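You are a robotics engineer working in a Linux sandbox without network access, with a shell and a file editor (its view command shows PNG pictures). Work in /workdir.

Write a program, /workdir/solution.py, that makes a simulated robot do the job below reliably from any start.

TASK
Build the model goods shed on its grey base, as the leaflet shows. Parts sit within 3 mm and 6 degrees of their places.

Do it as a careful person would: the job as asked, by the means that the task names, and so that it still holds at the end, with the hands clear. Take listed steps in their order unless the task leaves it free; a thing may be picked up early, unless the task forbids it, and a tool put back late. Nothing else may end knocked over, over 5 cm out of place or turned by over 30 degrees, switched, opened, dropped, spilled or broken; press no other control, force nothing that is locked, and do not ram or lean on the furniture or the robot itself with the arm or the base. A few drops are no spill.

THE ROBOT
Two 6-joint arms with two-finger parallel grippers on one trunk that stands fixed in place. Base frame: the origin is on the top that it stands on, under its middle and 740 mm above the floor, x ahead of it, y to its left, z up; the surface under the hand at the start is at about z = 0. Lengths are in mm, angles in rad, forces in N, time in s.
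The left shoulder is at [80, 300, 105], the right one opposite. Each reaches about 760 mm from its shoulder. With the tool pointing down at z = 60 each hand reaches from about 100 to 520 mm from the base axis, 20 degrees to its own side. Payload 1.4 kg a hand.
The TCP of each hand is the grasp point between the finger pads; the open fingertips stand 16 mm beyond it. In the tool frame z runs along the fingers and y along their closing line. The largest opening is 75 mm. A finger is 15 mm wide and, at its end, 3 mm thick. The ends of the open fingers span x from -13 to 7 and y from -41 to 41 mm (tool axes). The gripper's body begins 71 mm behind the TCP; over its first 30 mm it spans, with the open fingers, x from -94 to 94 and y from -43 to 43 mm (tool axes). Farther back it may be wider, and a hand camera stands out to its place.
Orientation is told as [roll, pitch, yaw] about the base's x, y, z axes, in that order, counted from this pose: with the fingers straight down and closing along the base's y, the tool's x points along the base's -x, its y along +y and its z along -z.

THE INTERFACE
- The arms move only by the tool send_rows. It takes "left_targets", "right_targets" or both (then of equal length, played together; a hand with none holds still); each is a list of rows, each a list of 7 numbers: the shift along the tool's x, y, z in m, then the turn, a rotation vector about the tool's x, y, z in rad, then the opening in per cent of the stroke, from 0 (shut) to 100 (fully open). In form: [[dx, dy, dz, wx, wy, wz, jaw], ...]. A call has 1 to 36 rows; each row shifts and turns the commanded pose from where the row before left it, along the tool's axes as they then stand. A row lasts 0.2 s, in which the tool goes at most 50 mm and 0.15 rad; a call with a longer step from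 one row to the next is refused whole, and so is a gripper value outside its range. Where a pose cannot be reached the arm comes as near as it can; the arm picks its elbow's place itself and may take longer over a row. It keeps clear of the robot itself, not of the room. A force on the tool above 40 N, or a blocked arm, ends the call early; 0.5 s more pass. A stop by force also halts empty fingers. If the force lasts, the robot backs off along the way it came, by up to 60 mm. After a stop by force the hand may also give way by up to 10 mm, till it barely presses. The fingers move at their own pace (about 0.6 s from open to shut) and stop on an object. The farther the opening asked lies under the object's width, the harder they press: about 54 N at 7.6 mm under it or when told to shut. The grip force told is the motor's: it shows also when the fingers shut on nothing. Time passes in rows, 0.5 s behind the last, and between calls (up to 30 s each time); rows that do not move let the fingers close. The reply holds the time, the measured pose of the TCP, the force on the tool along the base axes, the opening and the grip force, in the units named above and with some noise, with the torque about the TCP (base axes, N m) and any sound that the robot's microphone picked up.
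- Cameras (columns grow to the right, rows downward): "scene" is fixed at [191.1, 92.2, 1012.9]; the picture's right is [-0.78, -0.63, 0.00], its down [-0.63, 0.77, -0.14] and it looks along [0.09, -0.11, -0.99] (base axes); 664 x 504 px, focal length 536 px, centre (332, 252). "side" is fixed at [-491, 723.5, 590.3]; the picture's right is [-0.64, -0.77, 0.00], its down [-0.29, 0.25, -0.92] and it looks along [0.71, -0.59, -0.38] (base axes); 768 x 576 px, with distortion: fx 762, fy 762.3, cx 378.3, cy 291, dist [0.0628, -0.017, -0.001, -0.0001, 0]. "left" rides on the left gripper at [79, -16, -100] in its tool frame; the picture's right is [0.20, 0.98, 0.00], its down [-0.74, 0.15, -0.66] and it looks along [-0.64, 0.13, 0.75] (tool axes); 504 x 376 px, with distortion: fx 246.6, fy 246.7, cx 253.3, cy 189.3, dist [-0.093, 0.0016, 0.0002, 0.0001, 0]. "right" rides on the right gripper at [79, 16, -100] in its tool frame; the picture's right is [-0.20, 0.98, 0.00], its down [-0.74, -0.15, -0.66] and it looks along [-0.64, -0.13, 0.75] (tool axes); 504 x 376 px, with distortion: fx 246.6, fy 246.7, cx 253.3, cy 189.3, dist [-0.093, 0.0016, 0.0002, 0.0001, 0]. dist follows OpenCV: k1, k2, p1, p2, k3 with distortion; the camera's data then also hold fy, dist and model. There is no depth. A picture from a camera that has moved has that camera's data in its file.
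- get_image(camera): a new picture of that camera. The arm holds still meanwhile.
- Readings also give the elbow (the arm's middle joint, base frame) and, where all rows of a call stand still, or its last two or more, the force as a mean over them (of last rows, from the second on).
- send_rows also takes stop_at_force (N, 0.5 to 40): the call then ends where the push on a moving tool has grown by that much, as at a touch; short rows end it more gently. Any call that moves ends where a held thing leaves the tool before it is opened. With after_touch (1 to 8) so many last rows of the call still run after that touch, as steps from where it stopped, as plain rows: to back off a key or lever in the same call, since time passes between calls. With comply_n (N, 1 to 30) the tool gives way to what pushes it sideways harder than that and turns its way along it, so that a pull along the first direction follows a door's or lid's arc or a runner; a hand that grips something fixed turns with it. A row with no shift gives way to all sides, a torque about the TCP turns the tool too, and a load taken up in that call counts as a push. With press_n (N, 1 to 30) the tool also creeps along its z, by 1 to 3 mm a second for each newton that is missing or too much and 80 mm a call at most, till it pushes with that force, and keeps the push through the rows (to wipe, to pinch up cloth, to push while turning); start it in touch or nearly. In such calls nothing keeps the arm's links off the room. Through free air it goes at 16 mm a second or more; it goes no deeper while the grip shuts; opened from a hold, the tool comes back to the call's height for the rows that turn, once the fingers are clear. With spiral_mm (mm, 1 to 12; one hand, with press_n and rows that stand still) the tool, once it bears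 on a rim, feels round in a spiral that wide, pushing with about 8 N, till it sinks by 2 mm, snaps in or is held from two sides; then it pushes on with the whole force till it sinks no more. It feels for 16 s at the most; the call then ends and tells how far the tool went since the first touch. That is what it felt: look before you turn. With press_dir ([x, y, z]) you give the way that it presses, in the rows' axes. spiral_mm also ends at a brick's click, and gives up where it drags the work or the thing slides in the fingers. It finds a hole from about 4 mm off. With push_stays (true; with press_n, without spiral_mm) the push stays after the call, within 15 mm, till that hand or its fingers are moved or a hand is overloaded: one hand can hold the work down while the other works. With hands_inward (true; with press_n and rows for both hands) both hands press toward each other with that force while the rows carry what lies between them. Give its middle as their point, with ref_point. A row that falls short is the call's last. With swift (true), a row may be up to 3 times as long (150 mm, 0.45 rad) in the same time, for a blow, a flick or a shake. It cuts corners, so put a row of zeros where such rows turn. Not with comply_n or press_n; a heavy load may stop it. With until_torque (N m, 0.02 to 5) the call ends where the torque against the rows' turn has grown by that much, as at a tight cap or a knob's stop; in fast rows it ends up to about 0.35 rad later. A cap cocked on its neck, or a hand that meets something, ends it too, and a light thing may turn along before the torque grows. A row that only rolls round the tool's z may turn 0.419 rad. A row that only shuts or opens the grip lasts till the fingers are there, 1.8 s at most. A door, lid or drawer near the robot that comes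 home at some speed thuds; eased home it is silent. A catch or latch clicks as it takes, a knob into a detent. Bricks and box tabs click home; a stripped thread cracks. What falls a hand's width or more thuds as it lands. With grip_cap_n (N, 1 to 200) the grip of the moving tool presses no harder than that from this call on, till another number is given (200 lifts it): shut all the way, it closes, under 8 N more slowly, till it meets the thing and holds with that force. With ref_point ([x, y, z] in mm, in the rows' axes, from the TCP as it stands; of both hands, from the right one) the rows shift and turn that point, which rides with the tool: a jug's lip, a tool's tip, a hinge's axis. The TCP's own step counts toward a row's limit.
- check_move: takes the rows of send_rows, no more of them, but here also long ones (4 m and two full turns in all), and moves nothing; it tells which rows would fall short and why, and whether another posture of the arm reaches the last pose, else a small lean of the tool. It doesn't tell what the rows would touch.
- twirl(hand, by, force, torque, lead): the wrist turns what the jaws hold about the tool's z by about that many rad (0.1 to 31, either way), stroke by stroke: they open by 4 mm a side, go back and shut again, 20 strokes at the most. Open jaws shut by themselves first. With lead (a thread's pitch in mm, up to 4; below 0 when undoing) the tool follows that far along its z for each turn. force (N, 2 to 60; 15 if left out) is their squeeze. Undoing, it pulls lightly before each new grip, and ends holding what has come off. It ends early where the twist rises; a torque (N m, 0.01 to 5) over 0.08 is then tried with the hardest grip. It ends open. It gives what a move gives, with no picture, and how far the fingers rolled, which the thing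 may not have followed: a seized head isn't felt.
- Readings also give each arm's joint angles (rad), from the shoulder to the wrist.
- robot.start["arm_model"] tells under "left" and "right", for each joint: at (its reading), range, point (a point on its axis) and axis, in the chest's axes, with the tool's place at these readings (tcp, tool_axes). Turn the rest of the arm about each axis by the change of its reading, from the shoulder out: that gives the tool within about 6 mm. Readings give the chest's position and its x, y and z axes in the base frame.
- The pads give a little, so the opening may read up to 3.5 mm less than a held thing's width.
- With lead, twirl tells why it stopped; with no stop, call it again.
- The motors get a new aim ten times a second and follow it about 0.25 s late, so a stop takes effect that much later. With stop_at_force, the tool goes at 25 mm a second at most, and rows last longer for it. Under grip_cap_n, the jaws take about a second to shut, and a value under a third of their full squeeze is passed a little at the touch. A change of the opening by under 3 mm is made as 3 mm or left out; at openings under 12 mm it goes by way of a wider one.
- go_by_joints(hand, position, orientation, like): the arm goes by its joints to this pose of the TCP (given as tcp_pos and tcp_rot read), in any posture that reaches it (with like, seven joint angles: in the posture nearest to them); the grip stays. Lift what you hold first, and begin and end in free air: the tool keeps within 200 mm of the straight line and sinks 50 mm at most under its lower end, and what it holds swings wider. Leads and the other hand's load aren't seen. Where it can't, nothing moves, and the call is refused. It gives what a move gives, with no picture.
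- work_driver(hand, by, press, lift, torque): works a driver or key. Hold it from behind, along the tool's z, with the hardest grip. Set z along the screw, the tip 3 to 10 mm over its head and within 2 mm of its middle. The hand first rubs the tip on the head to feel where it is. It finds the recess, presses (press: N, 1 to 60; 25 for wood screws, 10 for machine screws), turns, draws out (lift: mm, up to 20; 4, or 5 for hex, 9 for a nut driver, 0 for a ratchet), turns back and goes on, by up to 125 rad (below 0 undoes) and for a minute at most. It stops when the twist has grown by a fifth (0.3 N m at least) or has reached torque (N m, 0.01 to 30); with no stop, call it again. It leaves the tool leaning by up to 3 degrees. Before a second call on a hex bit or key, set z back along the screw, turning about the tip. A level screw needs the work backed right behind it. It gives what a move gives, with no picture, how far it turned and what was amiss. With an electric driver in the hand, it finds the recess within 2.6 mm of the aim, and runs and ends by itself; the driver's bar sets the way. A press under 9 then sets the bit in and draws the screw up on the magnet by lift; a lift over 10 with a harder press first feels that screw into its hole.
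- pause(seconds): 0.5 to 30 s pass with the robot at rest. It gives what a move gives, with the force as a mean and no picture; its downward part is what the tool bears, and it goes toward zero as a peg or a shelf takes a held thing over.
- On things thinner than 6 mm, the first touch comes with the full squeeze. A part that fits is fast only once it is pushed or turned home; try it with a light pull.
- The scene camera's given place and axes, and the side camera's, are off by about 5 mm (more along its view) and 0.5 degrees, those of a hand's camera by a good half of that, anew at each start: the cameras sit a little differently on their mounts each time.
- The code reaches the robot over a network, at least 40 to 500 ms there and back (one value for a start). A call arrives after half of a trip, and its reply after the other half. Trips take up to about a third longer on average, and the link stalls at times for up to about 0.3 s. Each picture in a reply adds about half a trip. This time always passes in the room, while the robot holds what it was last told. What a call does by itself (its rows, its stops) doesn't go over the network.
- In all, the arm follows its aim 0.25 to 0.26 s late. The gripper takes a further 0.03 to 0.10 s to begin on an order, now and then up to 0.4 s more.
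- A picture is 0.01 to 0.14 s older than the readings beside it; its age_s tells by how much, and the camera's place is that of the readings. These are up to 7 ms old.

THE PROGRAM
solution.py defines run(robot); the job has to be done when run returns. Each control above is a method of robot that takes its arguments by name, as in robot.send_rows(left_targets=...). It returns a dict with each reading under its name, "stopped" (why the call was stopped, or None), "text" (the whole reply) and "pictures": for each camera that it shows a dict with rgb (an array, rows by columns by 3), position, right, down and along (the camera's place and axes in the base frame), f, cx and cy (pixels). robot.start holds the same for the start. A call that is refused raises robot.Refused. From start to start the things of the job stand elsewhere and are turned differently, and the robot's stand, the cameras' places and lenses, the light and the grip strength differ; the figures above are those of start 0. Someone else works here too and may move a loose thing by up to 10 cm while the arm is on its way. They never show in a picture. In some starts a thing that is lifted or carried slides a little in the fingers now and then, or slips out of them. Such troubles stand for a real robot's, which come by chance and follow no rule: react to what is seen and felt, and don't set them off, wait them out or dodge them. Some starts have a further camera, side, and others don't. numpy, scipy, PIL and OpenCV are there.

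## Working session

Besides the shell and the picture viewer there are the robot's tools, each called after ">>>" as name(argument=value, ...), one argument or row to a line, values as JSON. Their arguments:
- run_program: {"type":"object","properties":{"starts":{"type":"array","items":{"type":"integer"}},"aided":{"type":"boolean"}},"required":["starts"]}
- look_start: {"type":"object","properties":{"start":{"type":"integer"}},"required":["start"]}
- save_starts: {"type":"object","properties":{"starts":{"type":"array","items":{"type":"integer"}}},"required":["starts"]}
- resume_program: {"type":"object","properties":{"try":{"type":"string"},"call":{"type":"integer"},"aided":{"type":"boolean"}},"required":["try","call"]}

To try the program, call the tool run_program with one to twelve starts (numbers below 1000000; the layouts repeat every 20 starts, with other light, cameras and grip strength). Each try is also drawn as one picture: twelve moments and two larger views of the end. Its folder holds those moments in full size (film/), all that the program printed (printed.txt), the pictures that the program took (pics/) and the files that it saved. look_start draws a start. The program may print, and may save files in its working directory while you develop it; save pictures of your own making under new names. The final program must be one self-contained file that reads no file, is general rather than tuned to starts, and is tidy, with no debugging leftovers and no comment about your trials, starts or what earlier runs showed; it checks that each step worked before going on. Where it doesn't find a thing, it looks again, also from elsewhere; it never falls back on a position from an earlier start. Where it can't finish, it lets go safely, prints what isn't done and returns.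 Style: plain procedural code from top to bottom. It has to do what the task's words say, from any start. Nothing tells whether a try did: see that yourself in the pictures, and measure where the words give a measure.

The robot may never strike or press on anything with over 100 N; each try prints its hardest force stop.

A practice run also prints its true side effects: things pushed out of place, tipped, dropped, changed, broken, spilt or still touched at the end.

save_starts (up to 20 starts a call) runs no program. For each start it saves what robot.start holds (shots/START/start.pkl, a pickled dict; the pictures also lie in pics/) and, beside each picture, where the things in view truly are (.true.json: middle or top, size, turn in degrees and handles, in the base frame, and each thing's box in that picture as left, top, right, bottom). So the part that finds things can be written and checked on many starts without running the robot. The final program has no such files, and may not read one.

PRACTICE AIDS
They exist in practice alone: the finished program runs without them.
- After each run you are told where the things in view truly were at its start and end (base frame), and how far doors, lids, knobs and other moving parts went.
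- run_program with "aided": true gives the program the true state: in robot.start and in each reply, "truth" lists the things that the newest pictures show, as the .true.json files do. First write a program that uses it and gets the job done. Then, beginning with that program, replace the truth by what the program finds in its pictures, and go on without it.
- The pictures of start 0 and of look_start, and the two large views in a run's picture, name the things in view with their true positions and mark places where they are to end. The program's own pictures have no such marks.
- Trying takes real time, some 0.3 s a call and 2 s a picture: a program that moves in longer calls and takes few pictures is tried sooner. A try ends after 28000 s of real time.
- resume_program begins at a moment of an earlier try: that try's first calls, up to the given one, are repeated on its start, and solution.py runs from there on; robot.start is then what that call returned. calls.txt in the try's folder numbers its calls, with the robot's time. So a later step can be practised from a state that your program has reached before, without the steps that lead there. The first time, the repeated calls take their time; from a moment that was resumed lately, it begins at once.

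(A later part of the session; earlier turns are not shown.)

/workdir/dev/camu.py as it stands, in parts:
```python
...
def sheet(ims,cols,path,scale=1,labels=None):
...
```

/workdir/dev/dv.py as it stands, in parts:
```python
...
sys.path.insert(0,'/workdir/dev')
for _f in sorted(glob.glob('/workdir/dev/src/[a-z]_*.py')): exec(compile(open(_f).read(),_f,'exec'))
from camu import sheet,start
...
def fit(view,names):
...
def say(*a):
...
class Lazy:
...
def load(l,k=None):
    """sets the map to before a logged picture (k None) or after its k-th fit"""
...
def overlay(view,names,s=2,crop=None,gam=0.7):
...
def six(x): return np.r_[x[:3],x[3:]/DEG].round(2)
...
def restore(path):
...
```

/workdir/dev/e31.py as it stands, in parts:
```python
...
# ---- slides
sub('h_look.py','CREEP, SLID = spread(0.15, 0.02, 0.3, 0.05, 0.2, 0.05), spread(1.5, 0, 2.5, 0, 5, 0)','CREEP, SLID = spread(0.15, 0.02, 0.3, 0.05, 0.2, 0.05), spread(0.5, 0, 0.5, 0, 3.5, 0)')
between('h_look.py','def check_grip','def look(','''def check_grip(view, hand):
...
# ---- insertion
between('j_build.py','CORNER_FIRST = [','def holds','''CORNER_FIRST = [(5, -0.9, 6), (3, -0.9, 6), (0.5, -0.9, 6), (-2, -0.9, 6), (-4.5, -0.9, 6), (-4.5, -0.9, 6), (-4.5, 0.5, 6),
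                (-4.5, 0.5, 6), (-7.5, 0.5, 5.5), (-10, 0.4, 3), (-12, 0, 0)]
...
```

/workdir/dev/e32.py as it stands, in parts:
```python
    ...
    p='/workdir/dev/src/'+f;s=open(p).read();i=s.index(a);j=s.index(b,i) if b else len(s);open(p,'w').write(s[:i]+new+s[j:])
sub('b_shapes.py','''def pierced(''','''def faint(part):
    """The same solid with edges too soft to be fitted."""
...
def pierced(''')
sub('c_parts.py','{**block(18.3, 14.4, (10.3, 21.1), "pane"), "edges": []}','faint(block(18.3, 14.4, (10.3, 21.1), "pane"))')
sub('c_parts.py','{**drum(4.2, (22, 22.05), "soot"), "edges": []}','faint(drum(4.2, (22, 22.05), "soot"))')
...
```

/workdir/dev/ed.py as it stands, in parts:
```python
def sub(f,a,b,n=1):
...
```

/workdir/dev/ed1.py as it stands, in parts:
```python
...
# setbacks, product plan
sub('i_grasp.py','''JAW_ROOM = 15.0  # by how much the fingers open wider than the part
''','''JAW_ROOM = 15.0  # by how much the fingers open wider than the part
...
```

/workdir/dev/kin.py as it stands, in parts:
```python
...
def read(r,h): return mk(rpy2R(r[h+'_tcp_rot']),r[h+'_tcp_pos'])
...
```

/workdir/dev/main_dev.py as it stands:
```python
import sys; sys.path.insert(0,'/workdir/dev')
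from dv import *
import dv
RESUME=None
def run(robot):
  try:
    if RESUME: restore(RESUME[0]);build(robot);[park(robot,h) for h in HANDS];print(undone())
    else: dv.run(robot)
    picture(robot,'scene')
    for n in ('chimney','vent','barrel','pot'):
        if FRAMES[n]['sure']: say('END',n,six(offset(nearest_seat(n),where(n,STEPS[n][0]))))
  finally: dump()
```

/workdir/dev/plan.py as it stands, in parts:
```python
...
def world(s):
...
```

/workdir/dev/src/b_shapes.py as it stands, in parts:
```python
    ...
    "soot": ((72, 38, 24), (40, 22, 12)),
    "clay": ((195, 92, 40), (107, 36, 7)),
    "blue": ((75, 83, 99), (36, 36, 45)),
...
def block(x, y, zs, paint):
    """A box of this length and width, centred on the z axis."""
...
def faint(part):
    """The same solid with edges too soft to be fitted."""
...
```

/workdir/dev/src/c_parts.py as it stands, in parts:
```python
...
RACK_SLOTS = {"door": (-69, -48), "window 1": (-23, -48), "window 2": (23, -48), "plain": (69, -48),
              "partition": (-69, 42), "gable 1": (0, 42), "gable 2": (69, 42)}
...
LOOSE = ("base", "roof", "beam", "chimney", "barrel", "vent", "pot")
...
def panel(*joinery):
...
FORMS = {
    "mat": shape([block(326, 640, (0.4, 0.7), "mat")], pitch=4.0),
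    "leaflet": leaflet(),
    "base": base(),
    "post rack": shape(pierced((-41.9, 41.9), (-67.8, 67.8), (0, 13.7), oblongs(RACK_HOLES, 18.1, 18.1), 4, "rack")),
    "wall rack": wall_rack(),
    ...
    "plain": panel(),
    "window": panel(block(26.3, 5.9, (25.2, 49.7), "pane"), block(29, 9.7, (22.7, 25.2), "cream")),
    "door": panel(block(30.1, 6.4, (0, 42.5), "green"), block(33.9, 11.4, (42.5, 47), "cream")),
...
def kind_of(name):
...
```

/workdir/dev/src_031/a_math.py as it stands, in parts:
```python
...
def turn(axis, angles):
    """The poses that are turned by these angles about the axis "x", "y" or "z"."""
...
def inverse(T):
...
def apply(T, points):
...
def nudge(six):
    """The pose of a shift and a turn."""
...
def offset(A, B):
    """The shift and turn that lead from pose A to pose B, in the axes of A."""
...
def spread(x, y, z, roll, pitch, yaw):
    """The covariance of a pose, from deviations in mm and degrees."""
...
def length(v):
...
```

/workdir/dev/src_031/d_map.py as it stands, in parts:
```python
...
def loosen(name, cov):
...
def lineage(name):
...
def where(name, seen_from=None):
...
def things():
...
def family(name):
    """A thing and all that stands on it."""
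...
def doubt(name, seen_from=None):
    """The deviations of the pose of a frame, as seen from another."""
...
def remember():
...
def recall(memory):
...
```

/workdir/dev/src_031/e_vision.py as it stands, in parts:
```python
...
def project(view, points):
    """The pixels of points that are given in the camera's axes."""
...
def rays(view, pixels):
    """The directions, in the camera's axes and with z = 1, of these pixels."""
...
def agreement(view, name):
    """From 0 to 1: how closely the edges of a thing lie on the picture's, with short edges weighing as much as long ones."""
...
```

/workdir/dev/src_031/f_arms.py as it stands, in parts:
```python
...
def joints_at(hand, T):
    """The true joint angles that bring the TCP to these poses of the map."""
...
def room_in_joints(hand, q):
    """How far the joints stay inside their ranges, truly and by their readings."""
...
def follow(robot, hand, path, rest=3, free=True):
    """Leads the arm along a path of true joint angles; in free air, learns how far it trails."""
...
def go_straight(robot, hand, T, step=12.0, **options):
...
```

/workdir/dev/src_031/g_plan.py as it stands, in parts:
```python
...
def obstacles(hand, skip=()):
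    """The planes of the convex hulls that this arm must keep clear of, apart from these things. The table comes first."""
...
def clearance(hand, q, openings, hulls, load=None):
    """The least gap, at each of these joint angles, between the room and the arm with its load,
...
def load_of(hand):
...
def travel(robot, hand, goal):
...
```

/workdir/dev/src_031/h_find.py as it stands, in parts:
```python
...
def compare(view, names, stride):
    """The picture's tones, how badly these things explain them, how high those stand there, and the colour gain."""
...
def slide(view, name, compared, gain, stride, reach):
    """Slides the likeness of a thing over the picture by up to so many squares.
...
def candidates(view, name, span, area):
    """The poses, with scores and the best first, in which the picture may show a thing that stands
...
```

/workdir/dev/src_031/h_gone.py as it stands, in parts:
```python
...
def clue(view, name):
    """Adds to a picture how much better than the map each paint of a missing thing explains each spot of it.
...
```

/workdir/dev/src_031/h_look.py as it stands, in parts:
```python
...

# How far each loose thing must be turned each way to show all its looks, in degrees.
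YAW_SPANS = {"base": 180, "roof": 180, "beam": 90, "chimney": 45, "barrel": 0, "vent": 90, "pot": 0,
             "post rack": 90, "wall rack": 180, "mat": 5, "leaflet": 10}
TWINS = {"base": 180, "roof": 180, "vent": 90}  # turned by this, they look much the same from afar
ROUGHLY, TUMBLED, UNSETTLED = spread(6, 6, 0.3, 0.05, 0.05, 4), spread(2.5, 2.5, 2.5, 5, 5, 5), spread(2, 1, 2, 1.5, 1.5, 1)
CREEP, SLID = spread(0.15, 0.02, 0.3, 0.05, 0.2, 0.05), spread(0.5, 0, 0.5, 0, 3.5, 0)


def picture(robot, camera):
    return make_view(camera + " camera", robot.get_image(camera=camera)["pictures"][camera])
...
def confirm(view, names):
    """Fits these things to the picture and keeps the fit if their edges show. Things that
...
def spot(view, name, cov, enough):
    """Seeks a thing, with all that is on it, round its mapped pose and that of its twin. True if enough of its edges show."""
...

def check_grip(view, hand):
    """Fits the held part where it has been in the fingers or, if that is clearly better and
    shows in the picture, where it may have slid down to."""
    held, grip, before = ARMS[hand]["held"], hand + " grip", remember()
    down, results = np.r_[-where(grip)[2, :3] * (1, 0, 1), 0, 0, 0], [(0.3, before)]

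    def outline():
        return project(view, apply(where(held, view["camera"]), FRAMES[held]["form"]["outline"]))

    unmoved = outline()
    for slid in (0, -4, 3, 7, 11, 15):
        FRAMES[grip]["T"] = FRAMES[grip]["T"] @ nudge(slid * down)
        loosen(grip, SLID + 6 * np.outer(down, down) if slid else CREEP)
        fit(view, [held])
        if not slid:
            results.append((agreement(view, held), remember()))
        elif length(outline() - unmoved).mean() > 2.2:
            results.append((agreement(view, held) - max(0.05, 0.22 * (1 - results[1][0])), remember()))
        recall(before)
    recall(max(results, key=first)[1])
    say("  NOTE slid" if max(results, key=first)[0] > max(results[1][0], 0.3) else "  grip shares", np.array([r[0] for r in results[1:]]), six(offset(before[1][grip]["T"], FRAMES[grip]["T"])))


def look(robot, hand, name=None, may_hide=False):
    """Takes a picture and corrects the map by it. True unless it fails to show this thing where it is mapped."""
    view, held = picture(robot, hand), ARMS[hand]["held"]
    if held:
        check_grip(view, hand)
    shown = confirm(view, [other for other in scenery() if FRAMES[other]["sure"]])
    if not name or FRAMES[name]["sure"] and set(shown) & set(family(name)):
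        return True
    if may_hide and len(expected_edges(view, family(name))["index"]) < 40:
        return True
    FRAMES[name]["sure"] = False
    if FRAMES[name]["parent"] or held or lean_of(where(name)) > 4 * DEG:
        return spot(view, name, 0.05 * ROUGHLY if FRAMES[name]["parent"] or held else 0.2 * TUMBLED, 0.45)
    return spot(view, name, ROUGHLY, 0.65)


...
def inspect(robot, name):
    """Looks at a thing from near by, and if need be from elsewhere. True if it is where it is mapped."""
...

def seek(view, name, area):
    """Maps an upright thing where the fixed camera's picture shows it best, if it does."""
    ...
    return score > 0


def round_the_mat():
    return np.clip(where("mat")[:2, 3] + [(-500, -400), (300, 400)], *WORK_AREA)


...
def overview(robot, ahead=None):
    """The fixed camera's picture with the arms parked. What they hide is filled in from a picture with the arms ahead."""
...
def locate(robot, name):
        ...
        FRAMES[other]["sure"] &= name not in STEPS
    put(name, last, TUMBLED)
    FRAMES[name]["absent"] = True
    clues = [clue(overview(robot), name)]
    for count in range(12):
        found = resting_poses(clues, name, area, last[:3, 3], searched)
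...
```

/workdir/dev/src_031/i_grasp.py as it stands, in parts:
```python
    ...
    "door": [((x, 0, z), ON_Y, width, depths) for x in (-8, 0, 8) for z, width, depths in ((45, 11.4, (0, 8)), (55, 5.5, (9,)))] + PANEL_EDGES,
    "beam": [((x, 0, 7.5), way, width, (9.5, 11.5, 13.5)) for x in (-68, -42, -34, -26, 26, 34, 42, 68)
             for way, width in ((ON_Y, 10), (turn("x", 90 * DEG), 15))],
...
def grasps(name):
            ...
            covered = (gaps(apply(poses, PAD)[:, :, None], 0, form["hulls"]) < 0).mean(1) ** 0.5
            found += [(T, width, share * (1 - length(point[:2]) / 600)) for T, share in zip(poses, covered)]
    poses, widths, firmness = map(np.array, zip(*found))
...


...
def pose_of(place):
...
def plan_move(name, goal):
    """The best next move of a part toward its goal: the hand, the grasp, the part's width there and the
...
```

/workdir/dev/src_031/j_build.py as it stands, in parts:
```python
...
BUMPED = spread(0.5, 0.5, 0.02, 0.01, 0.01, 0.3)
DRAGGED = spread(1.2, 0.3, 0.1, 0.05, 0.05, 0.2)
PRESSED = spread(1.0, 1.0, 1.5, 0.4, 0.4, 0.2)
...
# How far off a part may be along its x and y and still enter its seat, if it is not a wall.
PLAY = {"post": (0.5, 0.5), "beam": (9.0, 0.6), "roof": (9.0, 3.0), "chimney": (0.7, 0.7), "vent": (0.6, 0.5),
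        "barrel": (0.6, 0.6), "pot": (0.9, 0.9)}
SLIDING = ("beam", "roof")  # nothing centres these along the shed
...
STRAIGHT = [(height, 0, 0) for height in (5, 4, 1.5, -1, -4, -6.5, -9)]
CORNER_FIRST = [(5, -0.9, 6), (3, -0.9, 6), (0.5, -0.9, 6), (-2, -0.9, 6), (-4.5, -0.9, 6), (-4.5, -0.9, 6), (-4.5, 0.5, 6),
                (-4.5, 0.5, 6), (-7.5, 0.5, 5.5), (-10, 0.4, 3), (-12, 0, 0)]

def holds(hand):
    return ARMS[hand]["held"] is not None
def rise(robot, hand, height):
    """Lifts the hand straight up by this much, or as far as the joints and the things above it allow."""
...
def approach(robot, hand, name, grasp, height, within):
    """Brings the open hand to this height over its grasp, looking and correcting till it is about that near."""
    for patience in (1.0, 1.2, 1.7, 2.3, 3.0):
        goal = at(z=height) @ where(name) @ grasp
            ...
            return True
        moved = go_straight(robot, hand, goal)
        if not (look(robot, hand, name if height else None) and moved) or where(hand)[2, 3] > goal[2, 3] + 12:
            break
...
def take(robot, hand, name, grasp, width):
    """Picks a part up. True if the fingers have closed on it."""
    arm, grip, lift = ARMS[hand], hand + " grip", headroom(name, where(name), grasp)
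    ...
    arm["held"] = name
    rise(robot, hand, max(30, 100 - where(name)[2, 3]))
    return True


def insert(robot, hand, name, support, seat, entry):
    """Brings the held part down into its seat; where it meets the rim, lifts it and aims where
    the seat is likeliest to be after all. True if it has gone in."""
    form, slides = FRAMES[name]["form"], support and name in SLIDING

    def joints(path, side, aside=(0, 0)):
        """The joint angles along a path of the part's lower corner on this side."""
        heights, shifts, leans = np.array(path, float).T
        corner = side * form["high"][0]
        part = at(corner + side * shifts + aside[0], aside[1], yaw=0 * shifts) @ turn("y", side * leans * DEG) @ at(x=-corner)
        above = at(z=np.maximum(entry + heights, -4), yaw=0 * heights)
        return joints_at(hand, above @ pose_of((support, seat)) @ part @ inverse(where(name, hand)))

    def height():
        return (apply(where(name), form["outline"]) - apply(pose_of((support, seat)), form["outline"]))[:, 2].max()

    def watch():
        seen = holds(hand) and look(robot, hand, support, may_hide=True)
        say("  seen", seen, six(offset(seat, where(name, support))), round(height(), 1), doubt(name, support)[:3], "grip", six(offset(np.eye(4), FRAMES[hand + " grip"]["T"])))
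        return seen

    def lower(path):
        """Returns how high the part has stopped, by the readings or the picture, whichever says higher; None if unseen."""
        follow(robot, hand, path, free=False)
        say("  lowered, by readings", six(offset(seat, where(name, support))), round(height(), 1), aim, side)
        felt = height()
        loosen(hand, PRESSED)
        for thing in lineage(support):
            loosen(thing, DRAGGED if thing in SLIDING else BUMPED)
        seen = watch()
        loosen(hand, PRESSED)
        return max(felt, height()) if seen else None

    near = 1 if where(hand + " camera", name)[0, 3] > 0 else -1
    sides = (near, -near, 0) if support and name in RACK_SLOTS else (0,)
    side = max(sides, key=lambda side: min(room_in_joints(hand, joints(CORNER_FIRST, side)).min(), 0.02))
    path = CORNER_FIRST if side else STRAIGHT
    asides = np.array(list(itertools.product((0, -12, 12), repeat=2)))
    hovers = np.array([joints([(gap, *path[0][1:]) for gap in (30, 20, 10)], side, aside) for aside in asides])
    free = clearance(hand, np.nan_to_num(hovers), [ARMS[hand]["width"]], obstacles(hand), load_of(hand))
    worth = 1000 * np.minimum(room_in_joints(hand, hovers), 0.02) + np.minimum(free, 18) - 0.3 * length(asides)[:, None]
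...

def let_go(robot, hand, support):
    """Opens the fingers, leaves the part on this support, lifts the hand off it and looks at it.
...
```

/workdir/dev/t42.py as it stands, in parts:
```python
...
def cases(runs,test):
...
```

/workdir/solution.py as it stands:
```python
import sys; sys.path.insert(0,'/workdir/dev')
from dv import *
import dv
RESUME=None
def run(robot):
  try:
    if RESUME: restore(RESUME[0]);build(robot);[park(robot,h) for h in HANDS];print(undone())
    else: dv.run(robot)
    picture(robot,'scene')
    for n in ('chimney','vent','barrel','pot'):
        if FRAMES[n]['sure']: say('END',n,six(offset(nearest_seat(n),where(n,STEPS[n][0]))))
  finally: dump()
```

```bash
cd /workdir/dev; for d in ../runs/028* ../runs/03*; do echo $d $(grep -m3 -e 'inspect pot' -e 'locate pot' $d/say.txt | tr '\n' ' '); done | cut -c9-140; cat > t40.py <<'E'
from dv import *
import dv
ims=[];lab=[]
for d in sorted(glob.glob('/workdir/runs/028*')+glob.glob('/workdir/runs/03*')):
    restore(d+'/ck_0.pkl');v=FIRST_VIEWS['scene']
    p=project(v,apply(where('pot',v['camera']),[(0,0,10)]))[0].astype(int) if '2013' not in d else np.array([308,311])
    ims.append(overlay(v,[],8,(p[0]-14,p[0]+14,p[1]-14,p[1]+14),1.0));lab.append(d[-4:])
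sheet(ims,8,'/workdir/v/a.png',1,lab)
E
OMP_NUM_THREADS=1 python t40.py
```

```text
028_start2000 [241] inspect pot -> True 5.8s [241] locate pot -> True 5.8s
028_start2001 [264] inspect pot -> True 5.9s [264] locate pot -> True 5.9s
028_start2002 [242] inspect pot -> True 5.6s [242] locate pot -> True 5.6s [2368] inspect pot -> False 10.0s
028_start2003 [256] inspect pot -> True 5.7s [256] locate pot -> True 5.7s
028_start2004 [265] inspect pot -> True 4.7s [265] locate pot -> True 4.7s
028_start2005 [247] inspect pot -> True 6.6s [247] locate pot -> True 6.6s
028_start2006 [247] inspect pot -> True 5.1s [247] locate pot -> True 5.1s
028_start2007 [352] inspect pot -> True 13.6s [352] locate pot -> True 13.6s
028_start2008 [275] inspect pot -> True 5.2s [275] locate pot -> True 5.2s
028_start2009 [257] inspect pot -> True 5.4s [257] locate pot -> True 5.4s
030_start2010 [125] inspect pot -> True 5.2s [125] locate pot -> True 5.2s
030_start2025 [110] inspect pot -> True 5.0s [110] locate pot -> True 5.0s
031_start2013 [143] inspect pot -> False 19.0s [305] locate pot -> False 181.0s
031_start2030 [120] inspect pot -> True 4.5s [120] locate pot -> True 4.5s [1374] inspect pot -> True 4.1s
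031_start2045 [127] inspect pot -> True 5.4s [127] locate pot -> True 5.4s
031_start2046 [140] inspect pot -> True 11.1s [140] locate pot -> True 11.1s [1720] inspect pot -> False 26.1s
```

View /workdir/v/a.png

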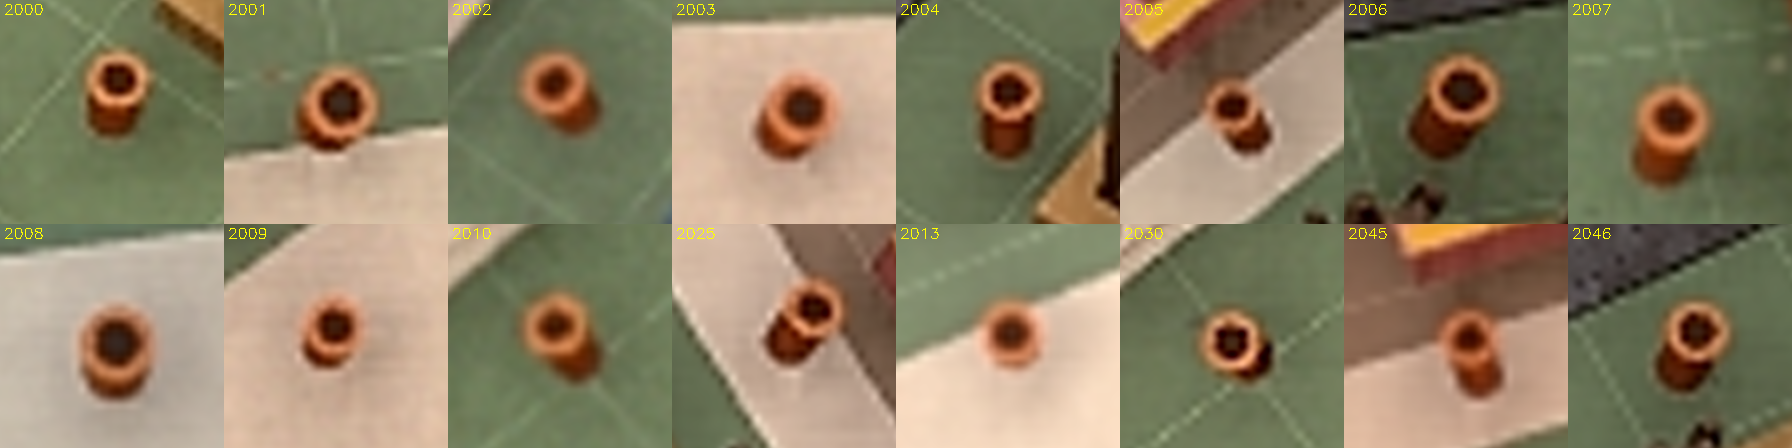

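```bash
cd /workdir/dev; cat > t44.py <<'E'
from dv import *
import dv
dv.say=lambda *a:None
for d in sorted(glob.glob('/workdir/runs/028*')+glob.glob('/workdir/runs/03*')):
    restore(d+'/ck_0.pkl');v=FIRST_VIEWS['scene'];v={k:x for k,x in v.items() if k!='n'};tr={n:where(n) for n in LOOSE}
    if '2013' in d:
        C=where('scene camera');w=C[:3,:3]@rays(v,np.array([308.,311.]));tr['pot']=at(*(C[:3,3]+w*(15-C[2,3])/w[2])[:2])
    for n in ('mat','leaflet','base','roof','beam'):
        loosen(n,0.3*ROUGHLY)
        for _ in range(2): dv._fit(v,family(n))
    comp,gain=compare(v,[n for n in things() if n!='pot'],1);r=[]
    for k in range(8):
        FRAMES['pot']['T']=at(*RANDOM.normal(0,10,2))@tr['pot'];r.append(slide(v,'pot',comp,gain,1,20)[0])
    p=project(v,apply(inverse(where('scene camera'))@tr['pot'],[(0,0,22)]))[0].round().astype(int)
    print(d[-4:],np.array(r),gain.round(2),'bg miss',np.median(comp[1][p[1]-12:p[1]+12,p[0]-12:p[0]+12]).round(2),'reddest',(lambda a:a[(a[:,0]-a[:,2]).argsort()[-8:]].mean(0))((v['rgb'][p[1]-6:p[1]+6,p[0]-6:p[0]+6].reshape(-1,3)+25)/gain-25).round())
E
OMP_NUM_THREADS=1 python t44.py
```

```text
2000 [0. 0. 0. 0. 0. 0. 0. 0.] [1.02 1.08 1.07] bg miss 1.03 reddest [202. 120.  78.]
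2001 [0. 0. 0. 0. 0. 0. 0. 0.] [0.95 1.   1.03] bg miss 1.09 reddest [225. 132.  84.]
2002 [0.58 0.6  0.61 0.55 0.62 0.62 0.57 0.62] [0.97 1.01 1.08] bg miss 0.02 reddest [194. 105.  57.]
2003 [0.43 0.42 0.39 0.41 0.46 0.41 0.44 0.39] [1.   1.03 1.07] bg miss 0.32 reddest [205. 114.  66.]
2004 [0. 0. 0. 0. 0. 0. 0. 0.] [1.   1.04 1.09] bg miss 1.03 reddest [197. 119.  76.]
2005 [0.16 0.11 0.16 0.11 0.16 0.07 0.14 0.08] [0.96 1.02 1.06] bg miss 0.66 reddest [179. 101.  62.]
2006 [0.59 0.63 0.61 0.64 0.65 0.64 0.64 0.62] [0.92 0.97 0.99] bg miss 0.11 reddest [208. 126.  82.]
2007 [0.3  0.29 0.31 0.29 0.32 0.32 0.31 0.3 ] [1.02 1.09 1.12] bg miss 1.03 reddest [201. 114.  67.]
2008 [0.4  0.36 0.44 0.39 0.44 0.43 0.36 0.4 ] [0.87 0.98 1.07] bg miss 0.01 reddest [222. 127.  77.]
2009 [0. 0. 0. 0. 0. 0. 0. 0.] [0.96 1.   1.03] bg miss 1.15 reddest [202. 118.  76.]
2010 [0.51 0.62 0.55 0.57 0.52 0.58 0.59 0.58] [0.98 1.04 1.07] bg miss 0.03 reddest [201. 118.  69.]
2025 [0.37 0.39 0.28 0.33 0.35 0.33 0.37 0.4 ] [0.96 1.01 1.05] bg miss 0.27 reddest [212. 128.  84.]
2013 [0.04 0.09 0.05 0.03 0.07 0.09 0.02 0.01] [1.02 1.09 1.13] bg miss 0.08 reddest [198. 118.  78.]
2030 [0. 0. 0. 0. 0. 0. 0. 0.] [0.99 1.04 1.07] bg miss 1.0 reddest [214. 137.  94.]
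2045 [0.3  0.21 0.27 0.22 0.28 0.28 0.28 0.27] [1.07 1.07 1.1 ] bg miss 0.76 reddest [168.  90.  51.]
2046 [0.57 0.66 0.61 0.59 0.57 0.56 0.55 0.6 ] [0.94 1.   1.02] bg miss 0.76 reddest [208. 129.  87.]
```

```bash
cd /workdir/dev; cat > e33.py <<'E'
from ed import sub
def between(f,a,b,new):
    p='/workdir/dev/src/'+f;s=open(p).read();i=s.index(a);j=s.index(b,i) if b else len(s);open(p,'w').write(s[:i]+new+s[j:])
sub('c_parts.py','panel(block(26.3, 5.9, (25.2, 49.7), "pane"), ','panel(faint(block(26.3, 5.9, (25.2, 49.7), "pane")), ')
sub('b_shapes.py','"clay": ((195, 92, 40)','"clay": ((203, 104, 55)')
# ---- grip check
sub('h_look.py','''CREEP, SLID = spread(0.15, 0.02, 0.3, 0.05, 0.2, 0.05), spread(0.5, 0, 0.5, 0, 3.5, 0)
''','''CREEP, SLID = spread(0.15, 0.02, 0.3, 0.05, 0.2, 0.05), spread(0.5, 0, 0.5, 0, 3.5, 0)
# How a part may have moved in the fingers: down by so many mm, and tipped by so many degrees.
SLIDES = [(down, 0) for down in (0, -4, 3, 7, 11, 15)] + list(itertools.product((2, 9), (-8, 8, -16, 16, -25, 25)))
''')
between('h_look.py','def check_grip(','    shown = confirm(view, [other','''def check_grip(view, hand, room):
    """Fits the held part where it has been in the fingers or, if that is clearly better and
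    shows in the picture, where it may have slid to, with this much room below it."""
    held, grip, before = ARMS[hand]["held"], hand + " grip", remember()
    down, results = np.r_[-where(grip)[2, :3] * (1, 0, 1), 0, 0, 0], [(0.3, before)]

    def outline():
        return project(view, apply(where(held, view["camera"]), FRAMES[held]["form"]["outline"]))

    unmoved = outline()
    for slid, tipped in SLIDES:
        if slid > room + 2 or tipped and max(map(first, results[:7])) > 0.5:
            continue
        FRAMES[grip]["T"] = FRAMES[grip]["T"] @ nudge(slid * down) @ at(z=8) @ turn("y", tipped * DEG) @ at(z=-8)
        loosen(grip, SLID + 6 * np.outer(down, down) if slid else CREEP)
        fit(view, [held])
        if not slid:
            results.append((agreement(view, held), remember()))
        else:
            shows = length(outline() - unmoved).mean() > 2.2
            results.append((shows * agreement(view, held) - max(0.05, 0.22 * (1 - results[1][0])), remember()))
        recall(before)
    recall(max(results, key=first)[1])
    say("  NOTE slid" if max(results, key=first)[0] > max(results[1][0], 0.3) else "  grip shares", np.array([r[0] for r in results[1:]]), six(offset(before[1][grip]["T"], FRAMES[grip]["T"])))


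def look(robot, hand, name=None, may_hide=False, room=20.0):
    """Takes a picture and corrects the map by it. True unless it fails to show this thing where it is mapped."""
    view, held = picture(robot, hand), ARMS[hand]["held"]
    if held:
        check_grip(view, hand, room)
''')
# ---- seek
between('h_look.py','def seek(','def round_the_mat','''def seek(view, name, area, shunned=(1e4, 1e4)):
    """Maps an upright thing where the fixed camera's picture shows it best, away from the shunned spot. True if it shows."""
    put(name, at(*area.mean(0)), ROUGHLY, None, FORMS[kind_of(name)])
    found = [T for score, T in candidates(view, name, YAW_SPANS[name] * DEG, area) if score > 0 and length(T[:2, 3] - shunned) > 15]
    if found:
        FRAMES[name]["T"] = found[0]
        confirm(view, [name])
        loosen(name, ROUGHLY)
    FRAMES[name]["absent"] = not found
    return bool(found)


''')
sub('h_look.py','''    put(name, last, TUMBLED)
    FRAMES[name]["absent"] = True
    clues = [clue(overview(robot), name)]
''','''    view = overview(robot)
    if name in LOOSE and not absent and seek(view, name, area, last[:2, 3]) and inspect(robot, name):
        return True
    put(name, last, TUMBLED)
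    FRAMES[name]["absent"] = True
    clues = [clue(view, name)]
''')
sub('h_look.py','''# How far each loose thing must be turned each way to show all its looks, in degrees.
YAW_SPANS = {"base": 180, "roof": 180, "beam": 90, "chimney": 45, "barrel": 0, "vent": 90, "pot": 0,
             "post rack": 90, "wall rack": 180, "mat": 5, "leaflet": 10}''','''# How far each loose thing must be turned each way to show all its looks, in degrees.
YAW_SPANS = {"base": 180, "roof": 180, "beam": 90, "chimney": 45, "barrel": 0, "vent": 90, "pot": 0, "mat": 5, "leaflet": 10}''')
# ---- take, insert
sub('j_build.py','''    rise(robot, hand, max(30, 100 - where(name)[2, 3]))
    return True
''','''    rise(robot, hand, max(30, 100 - where(name)[2, 3]))
    return holds(hand)
''')
sub('j_build.py','''True if the fingers have closed on it.''','''True if the hand holds it.''')
sub('j_build.py','''        moved = go_straight(robot, hand, goal)
''','''        if patience > 1.5 and not height:
            go_straight(robot, hand, at(z=4) @ goal)
        moved = go_straight(robot, hand, goal)
''')
sub('j_build.py','''looking and correcting till it is about that near."""''','''looking and correcting till it is about that near.
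    Where that takes long, it lifts the fingertips off whatever they may drag on."""''')
between('j_build.py','CORNER_FIRST = [','def holds','''CORNER_FIRST = [(5, -1.5, 6), (3, -1.5, 6), (1, -1.5, 6), (-2, -1.5, 6), (-4.5, -1.5, 6), (-4.5, -1.5, 6), (-4.5, 1, 6),
                (-4.5, 1, 6), (-7.5, 1, 5.5), (-10, 0.6, 3), (-12, 0, 0)]


''')
sub('j_build.py','"beam": (9.0, 0.6)','"beam": (9.0, 1.0)')
between('j_build.py','def insert(','def let_go(','''def insert(robot, hand, name, support, seat, entry):
    """Brings the held part down into its seat; where it meets the rim, lifts it and aims where
    the seat is likeliest to be after all. True if it has gone in."""
    form, slides = FRAMES[name]["form"], support and name in SLIDING

    def corner(side):
        return at(side * form["high"][0])

    def poses(path, side, aside=(0, 0)):
        """The part's poses along a path of its lower corner on this side."""
        heights, shifts, leans = np.array(path, float).T
        part = corner(side) @ at(side * shifts + aside[0], aside[1], yaw=0 * shifts) @ turn("y", side * leans * DEG) @ corner(-side)
        return at(z=np.maximum(entry + heights, -4), yaw=0 * heights) @ pose_of((support, seat)) @ part

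    def joints(*way):
        return joints_at(hand, poses(*way) @ where(hand, name))

    def height():
        return (apply(where(name), form["outline"]) - apply(pose_of((support, seat)), form["outline"]))[:, 2].max()

    def watch():
        seen = holds(hand) and look(robot, hand, support, may_hide=True, room=max(height(), 0))
        say("  seen", seen, six(offset(seat, where(name, support))), round(height(), 1), doubt(name, support)[:3], "grip", six(offset(np.eye(4), FRAMES[hand + " grip"]["T"])))
        return seen

    def lower(path):
        """Returns how high the part has stopped, by the readings or the picture, whichever says higher; None if unseen."""
        follow(robot, hand, path, free=False)
        say("  lowered, by readings", six(offset(seat, where(name, support))), round(height(), 1), aim, side, "missed", missed)
        felt = height()
        loosen(hand, PRESSED)
        for thing in lineage(support):
            loosen(thing, DRAGGED if thing in SLIDING else BUMPED)
        seen = watch()
        loosen(hand, PRESSED)
        return max(felt, height()) if seen else None

    near = 1 if where(hand + " camera", name)[0, 3] > 0 else -1
    sides = (near, -near, 0) if support and name in RACK_SLOTS else (0,)
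    side = max(sides, key=lambda side: min(room_in_joints(hand, joints(CORNER_FIRST, side)).min(), 0.02))
    path = CORNER_FIRST if side else STRAIGHT
    asides = np.array(list(itertools.product((0, -12, 12), repeat=2)))
    hovers = np.array([joints([(gap, *path[0][1:]) for gap in (30, 20, 10)], side, aside) for aside in asides])
    free = clearance(hand, np.nan_to_num(hovers), [ARMS[hand]["width"]], obstacles(hand), load_of(hand))
    worth = 1000 * np.minimum(room_in_joints(hand, hovers), 0.02) + np.minimum(free, 18) - 0.3 * length(asides)[:, None]
    if not (travel(robot, hand, hovers.reshape(-1, 6)[worth.argmax()]) and watch()):
        return False
    entered, play = max(entry / 2, entry - 4.5), PLAY.get(kind_of(name), (1.3, 2.0) if side else (0.6, 2.0))
    aims = np.array(list(itertools.product(np.linspace(-2.5, 2.5, 21), repeat=2)))
    hits = np.exp(-np.square((aims[:, None] - aims) / np.hypot(play, 0.5)).sum(2))
    chances, drift = (1 + np.square(aims / 0.9).sum(1)) ** -2, np.zeros(2)
    for attempt in range(10):
        aim = aims[(hits @ chances).argmax()] - drift
        follow(robot, hand, np.linspace(ARMS[hand]["q"], joints(path, side, aim)[0], 5)[1:])
        if not watch() or attempt and height() > entry + 15:
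            say("NOTE unseen or blocked", name, attempt + 1)
            return False
        follow(robot, hand, joints(path, side, aim)[1:3], free=False)
        missed = 0.7 * offset(poses(path, side, aim)[2] @ corner(side), where(name) @ corner(side))[:2]
        stop = lower(joints(path, side, aim)[3:]) if holds(hand) else None
        for _ in range(2):
            if stop is not None and 3 < stop < entered:
                heights = np.linspace(height() - entry, -4 - entry, int(abs(height()) / 6) + 2)[1:]
                stop = lower(joints([(z, 0, 0) for z in heights], 0, aim))
        if stop is None:
            say("NOTE unseen", name, attempt + 1)
            return False
        if slides:
            missed[0] = offset(seat, where(name, support))[0] - aim[0]
        if stop < min(3.5 + 0.3 * attempt, entry / 2) and not (slides and abs(aim[0] + missed[0]) > 0.9 + 0.2 * attempt):
            say("TAPS", name, attempt + 1)
            return True
        drift = np.clip(drift + 0.5 * (missed - drift), -2.5, 2.5)
        chances *= 1 - 0.8 * (stop > entered) * np.exp(-np.square((aims - aim - missed) / play).sum(1))
        loosen(hand + " grip", 2 * CREEP)
        rise(robot, hand, entry + 12 - height())
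    return False


''')
E
PYTHONPATH=. python e33.py; cat > t45.py <<'E'
import dv,time
from dv import *
from t42 import cases
out=[]
dv.say=lambda *a: out.append(a) if 'grip sh' in a[0] or 'NOTE' in a[0] else None
for d,t,n,cur,s in cases(['031'],eval(sys.argv[1])):
    l=Lazy(d)[n];v=load(l);t0=time.time();check_grip(v,l['hand'],20);o=out[-1]
    print(d[-4:],n,cur,s[0],o[0],o[1][0].round(2),o[1].max().round(2),len(o[1]),o[2][[0,2,4]],f'{time.time()-t0:.1f}s')
E
OMP_NUM_THREADS=1 python t45.py "lambda c,s,sl: c=='beam' and s.max()<0.42 or c=='pot' and s.max()<0.5"
```

```text
2013 153 beam 0.39   grip shares 0.58 0.58 6 [-0.04  0.11 -0.11] 0.3s
2013 154 beam 0.35   grip shares 0.54 0.54 6 [ 0.13  0.03 -0.1 ] 0.3s
2013 155 beam 0.4   grip shares 0.55 0.55 6 [ 0.08  0.11 -0.14] 0.3s
2013 156 beam 0.37   grip shares 0.66 0.66 6 [ 0.05 -0.06 -0.18] 0.4s
2030 118 beam 0.36   grip shares 0.44 0.44 18 [-0.02 -0.12  0.02] 1.4s
2030 119 beam 0.31   grip shares 0.34 0.34 18 [-0.01 -0.09 -0.  ] 1.3s
2030 120 beam 0.29   grip shares 0.32 0.32 18 [-0.2  -0.33 -0.15] 1.3s
2045 187 beam 0.14   NOTE slid 0.13 0.46 18 [  7.34   4.88 -21.77] 1.5s
2045 188 beam 0.09   NOTE slid 0.09 0.4 18 [  7.59   4.97 -21.92] 1.5s
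2045 189 beam 0.12   NOTE slid 0.09 0.35 18 [  4.93   4.94 -19.14] 1.5s
2045 190 beam 0.17   NOTE slid 0.14 0.37 18 [  5.04   4.99 -18.34] 1.5s
2045 191 beam 0.13   grip shares 0.13 0.28 18 [-0.  0. -0.] 1.6s
2045 192 beam 0.06   NOTE slid 0.05 0.43 18 [  3.05   4.79 -12.5 ] 1.3s
2045 258 pot 0.38   NOTE slid 0.38 0.39 18 [-0.42  1.95  7.85] 0.9s
2045 260 pot 0.0   grip shares 0.0 0.12 18 [ 0.  0. -0.] 0.8s
2046 166 beam 0.31   NOTE slid 0.43 0.45 18 [-0.54 -2.48 -4.11] 1.1s
2046 217 pot 0.44   NOTE slid 0.44 0.49 18 [-3.48 -0.2  13.58] 0.9s
2046 219 pot 0.0   grip shares 0.0 0.29 18 [-0.  0.  0.] 0.7s
2046 230 pot 0.04   NOTE slid 0.05 0.31 18 [  3.2    0.37 -36.  ] 0.8s
2046 231 pot 0.12   grip shares 0.14 0.14 18 [0. 0. 0.] 0.9s
2046 232 pot 0.08   grip shares 0.08 0.27 18 [-0.  0.  0.] 0.7s
```

```bash
cd /workdir/dev; cat > e34.py <<'E'
from ed import sub
sub('h_look.py','''# How a part may have moved in the fingers: down by so many mm, and tipped by so many degrees.
SLIDES = [(down, 0) for down in (0, -4, 3, 7, 11, 15)] + list(itertools.product((2, 9), (-8, 8, -16, 16, -25, 25)))
''','''# How a part may have moved in the fingers: down by so many mm, and tipped toward its heavier end by so many degrees.
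SLIDES = [(down, 0) for down in (0, -4, 3, 7, 11, 15)] + list(itertools.product((2, 9), (8, 16, 25, 35)))
''')
sub('h_look.py','''
    def outline():
        return project(view, apply(where(held, view["camera"]), FRAMES[held]["form"]["outline"]))

    unmoved = outline()
    for slid, tipped in SLIDES:
        if slid > room + 2 or tipped and max(map(first, results[:7])) > 0.5:
            continue
        FRAMES[grip]["T"] = FRAMES[grip]["T"] @ nudge(slid * down) @ at(z=8) @ turn("y", tipped * DEG) @ at(z=-8)
''','''
    def outline(seen_from):
        return apply(where(held, seen_from), FRAMES[held]["form"]["outline"])

    unmoved, lever = project(view, outline(view["camera"])), np.cross(outline(grip).mean(0) - (0, 0, 8), down[:3])[1]
    for slid, tipped in SLIDES:
        if slid > room + 2 or tipped and (abs(lever) < 10 or max(map(first, results[:7])) > 0.5):
            continue
        FRAMES[grip]["T"] = FRAMES[grip]["T"] @ nudge(slid * down) @ at(z=8) @ turn("y", np.sign(lever) * tipped * DEG) @ at(z=-8)
''')
sub('h_look.py','length(outline() - unmoved)','length(project(view, outline(view["camera"])) - unmoved)')
sub('i_grasp.py','for x in (-68, -42, -34, -26, 26, 34, 42, 68)','for x in (-68, -42, -32, -24, -17, 17, 24, 32, 42, 68)')
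sub('i_grasp.py','length(point[:2]) / 600','length(point[:2]) / 300')
E
PYTHONPATH=. python e34.py; OMP_NUM_THREADS=1 python t45.py "lambda c,s,sl: c=='beam' and s.max()<0.32"; cat plan.py | head -40
```

```text
2030 119 beam 0.31   grip shares 0.34 0.34 14 [-0.01 -0.09 -0.  ] 1.0s
2030 120 beam 0.29   grip shares 0.32 0.32 14 [-0.2  -0.33 -0.15] 0.9s
2045 187 beam 0.14   NOTE slid 0.13 0.46 14 [  7.33   4.87 -21.74] 1.1s
2045 188 beam 0.09   NOTE slid 0.09 0.41 14 [  7.61   4.95 -21.91] 1.1s
2045 189 beam 0.12   NOTE slid 0.09 0.36 14 [  4.99   4.89 -19.14] 1.0s
2045 190 beam 0.17   NOTE slid 0.14 0.37 14 [  5.04   4.98 -18.34] 1.1s
2045 191 beam 0.13   grip shares 0.13 0.28 14 [-0.  0. -0.] 1.0s
2045 192 beam 0.06   NOTE slid 0.05 0.43 14 [  3.11   4.79 -12.5 ] 0.9s
2046 166 beam 0.31   NOTE slid 0.43 0.44 14 [-0.48 -2.72 -4.18] 0.9s
from dv import *
import dv
SC={**pickle.load(open('sca.pkl','rb')),**pickle.load(open('scb.pkl','rb'))}
def world(s):
    FRAMES.clear();COV[:]=0;FIXTURES.clear();enter_arms(start(s));enter_fixtures(start(s)['pictures']['scene']['position']);enter_kit()
    FIRST_VIEWS.update({h:make_view(h+' camera',start(s)['pictures'][h]) for h in HANDS});W=SC[s][0];FRAMES['mat']['T']=W['mat'];middle=W['mat'][:2,3]
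    FIXTURES["unknown"]=beside_the_mat()
    for n in ('leaflet','base','roof','beam','chimney','barrel','vent','pot'): put(n,W[n],np.zeros((6,6)),None,FORMS[n])
if __name__=='__main__':
  W=[0]
  def s2(*a):
    if a[0]=='STEP': W[0]=a[3]
  dv.say=s2
  for s in map(int,sys.argv[1:]) if sys.argv[1:] else range(20):
    world(s);out=[];t=time.time()
    for name,goal in STEPS.items():
        o=''
        for k in range(4):
            m=plan_move(name,goal)
            if not m: o+='*';break
            h,g,wd,pl=m;o+=f"{h[0]}{round(np.arcsin(-(where(name)@g)[2,0])/DEG/10):d}:{min(9,int(W[0]*10))}"
            put(name,pl[1],np.zeros((6,6)),pl[0])
            if pl[0]==goal[0]: break
            o+='>'
        put(name,goal[1],np.zeros((6,6)),goal[0]);out.append(o)
    print('%2d'%s,' '.join(out),round(time.time()-t),flush=True)
  print('  ',' '.join(f'{s[:4]:4}' for s in STEPS))
```

```bash
cd /workdir/dev; cat > plan3.py <<'E'
from plan import *
W=[0]
def s2(*a):
    if a[0]=='STEP': W[0]=a[3]
dv.say=s2
names=sys.argv[1].split(',')
for s in range(int(sys.argv[2]),int(sys.argv[3])):
    world(s);out=[]
    for name,goal in STEPS.items():
        o=''
        for k in range(4*(name in names)):
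            m=plan_move(name,goal)
            if not m: o+='*';break
            h,g,wd,pl=m;o+=f"{h[0]}{round(np.arcsin(-(where(name)@g)[2,0])/DEG):d} x{(g@at(z=10))[0,3]:.0f} w{wd} :{W[0]:.2f}"
            put(name,pl[1],np.zeros((6,6)),pl[0])
            if pl[0]==goal[0]: break
            o+=' > '
        put(name,goal[1],np.zeros((6,6)),goal[0]);out+=[f'{o:50}']*(name in names)
    print('%2d'%s,' | '.join(out),flush=True)
E
export OMP_NUM_THREADS=1; python plan3.py beam,roof 0 10 > a.txt & python plan3.py beam,roof 10 20 > b.txt; wait; cat a.txt b.txt
```

```text
 0 l50 x-39 w10 :0.08                                 | r-20 x52 w27.8 :0.49                              
 1 l10 x25 w10 :0.49                                  | r10 x-46 w21.8 :0.60                              
 2 l-20 x-25 w10 :0.34                                | r10 x49 w27.8 :0.73                               
 3 l10 x25 w10 :0.49                                  | r10 x49 w27.8 :0.73                               
 4 l20 x-25 w10 :0.43                                 | r10 x49 w27.8 :0.73                               
 5 l30 x22 w10 :0.33                                  | r10 x49 w27.8 :0.73                               
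 6 l40 x70 w10 :0.01 > r10 x23 w10 :0.50              | r10 x49 w27.8 :0.73                               
 7 l10 x23 w10 :0.50                                  | r10 x49 w27.8 :0.73                               
 8 l10 x25 w10 :0.49                                  | r10 x49 w27.8 :0.73                               
 9 l10 x-25 w10 :0.49                                 | r10 x49 w27.8 :0.73                               
10 l20 x23 w10 :0.43                                  | r10 x-46 w21.8 :0.26 > r10 x49 w27.8 :0.73        
11 l10 x25 w10 :0.49                                  | r10 x-46 w21.8 :0.60                              
12 r10 x25 w10 :0.49                                  | r10 x-46 w21.8 :0.60                              
13 l10 x23 w10 :0.50                                  | r10 x49 w27.8 :0.73                               
14 l20 x25 w10 :0.43                                  | r10 x49 w27.8 :0.73                               
15 l20 x-25 w10 :0.43                                 | r10 x49 w27.8 :0.51                               
16 l10 x23 w10 :0.50                                  | l40 x-45 w21.8 :0.31                              
17 l10 x-33 w10 :0.48                                 | r10 x49 w27.8 :0.73                               
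18 r10 x25 w10 :0.49                                  | r10 x-46 w21.8 :0.60                              
19 l10 x42 w10 :0.45                                  | r10 x49 w27.8 :0.73                               
```

```bash
cd /workdir; cp dev/main_dev.py solution.py; cp -r dev/src dev/src_032; df -h /workdir | tail -1
```

```text
/dev/vda        252G  8.9G   73G  11% /
```

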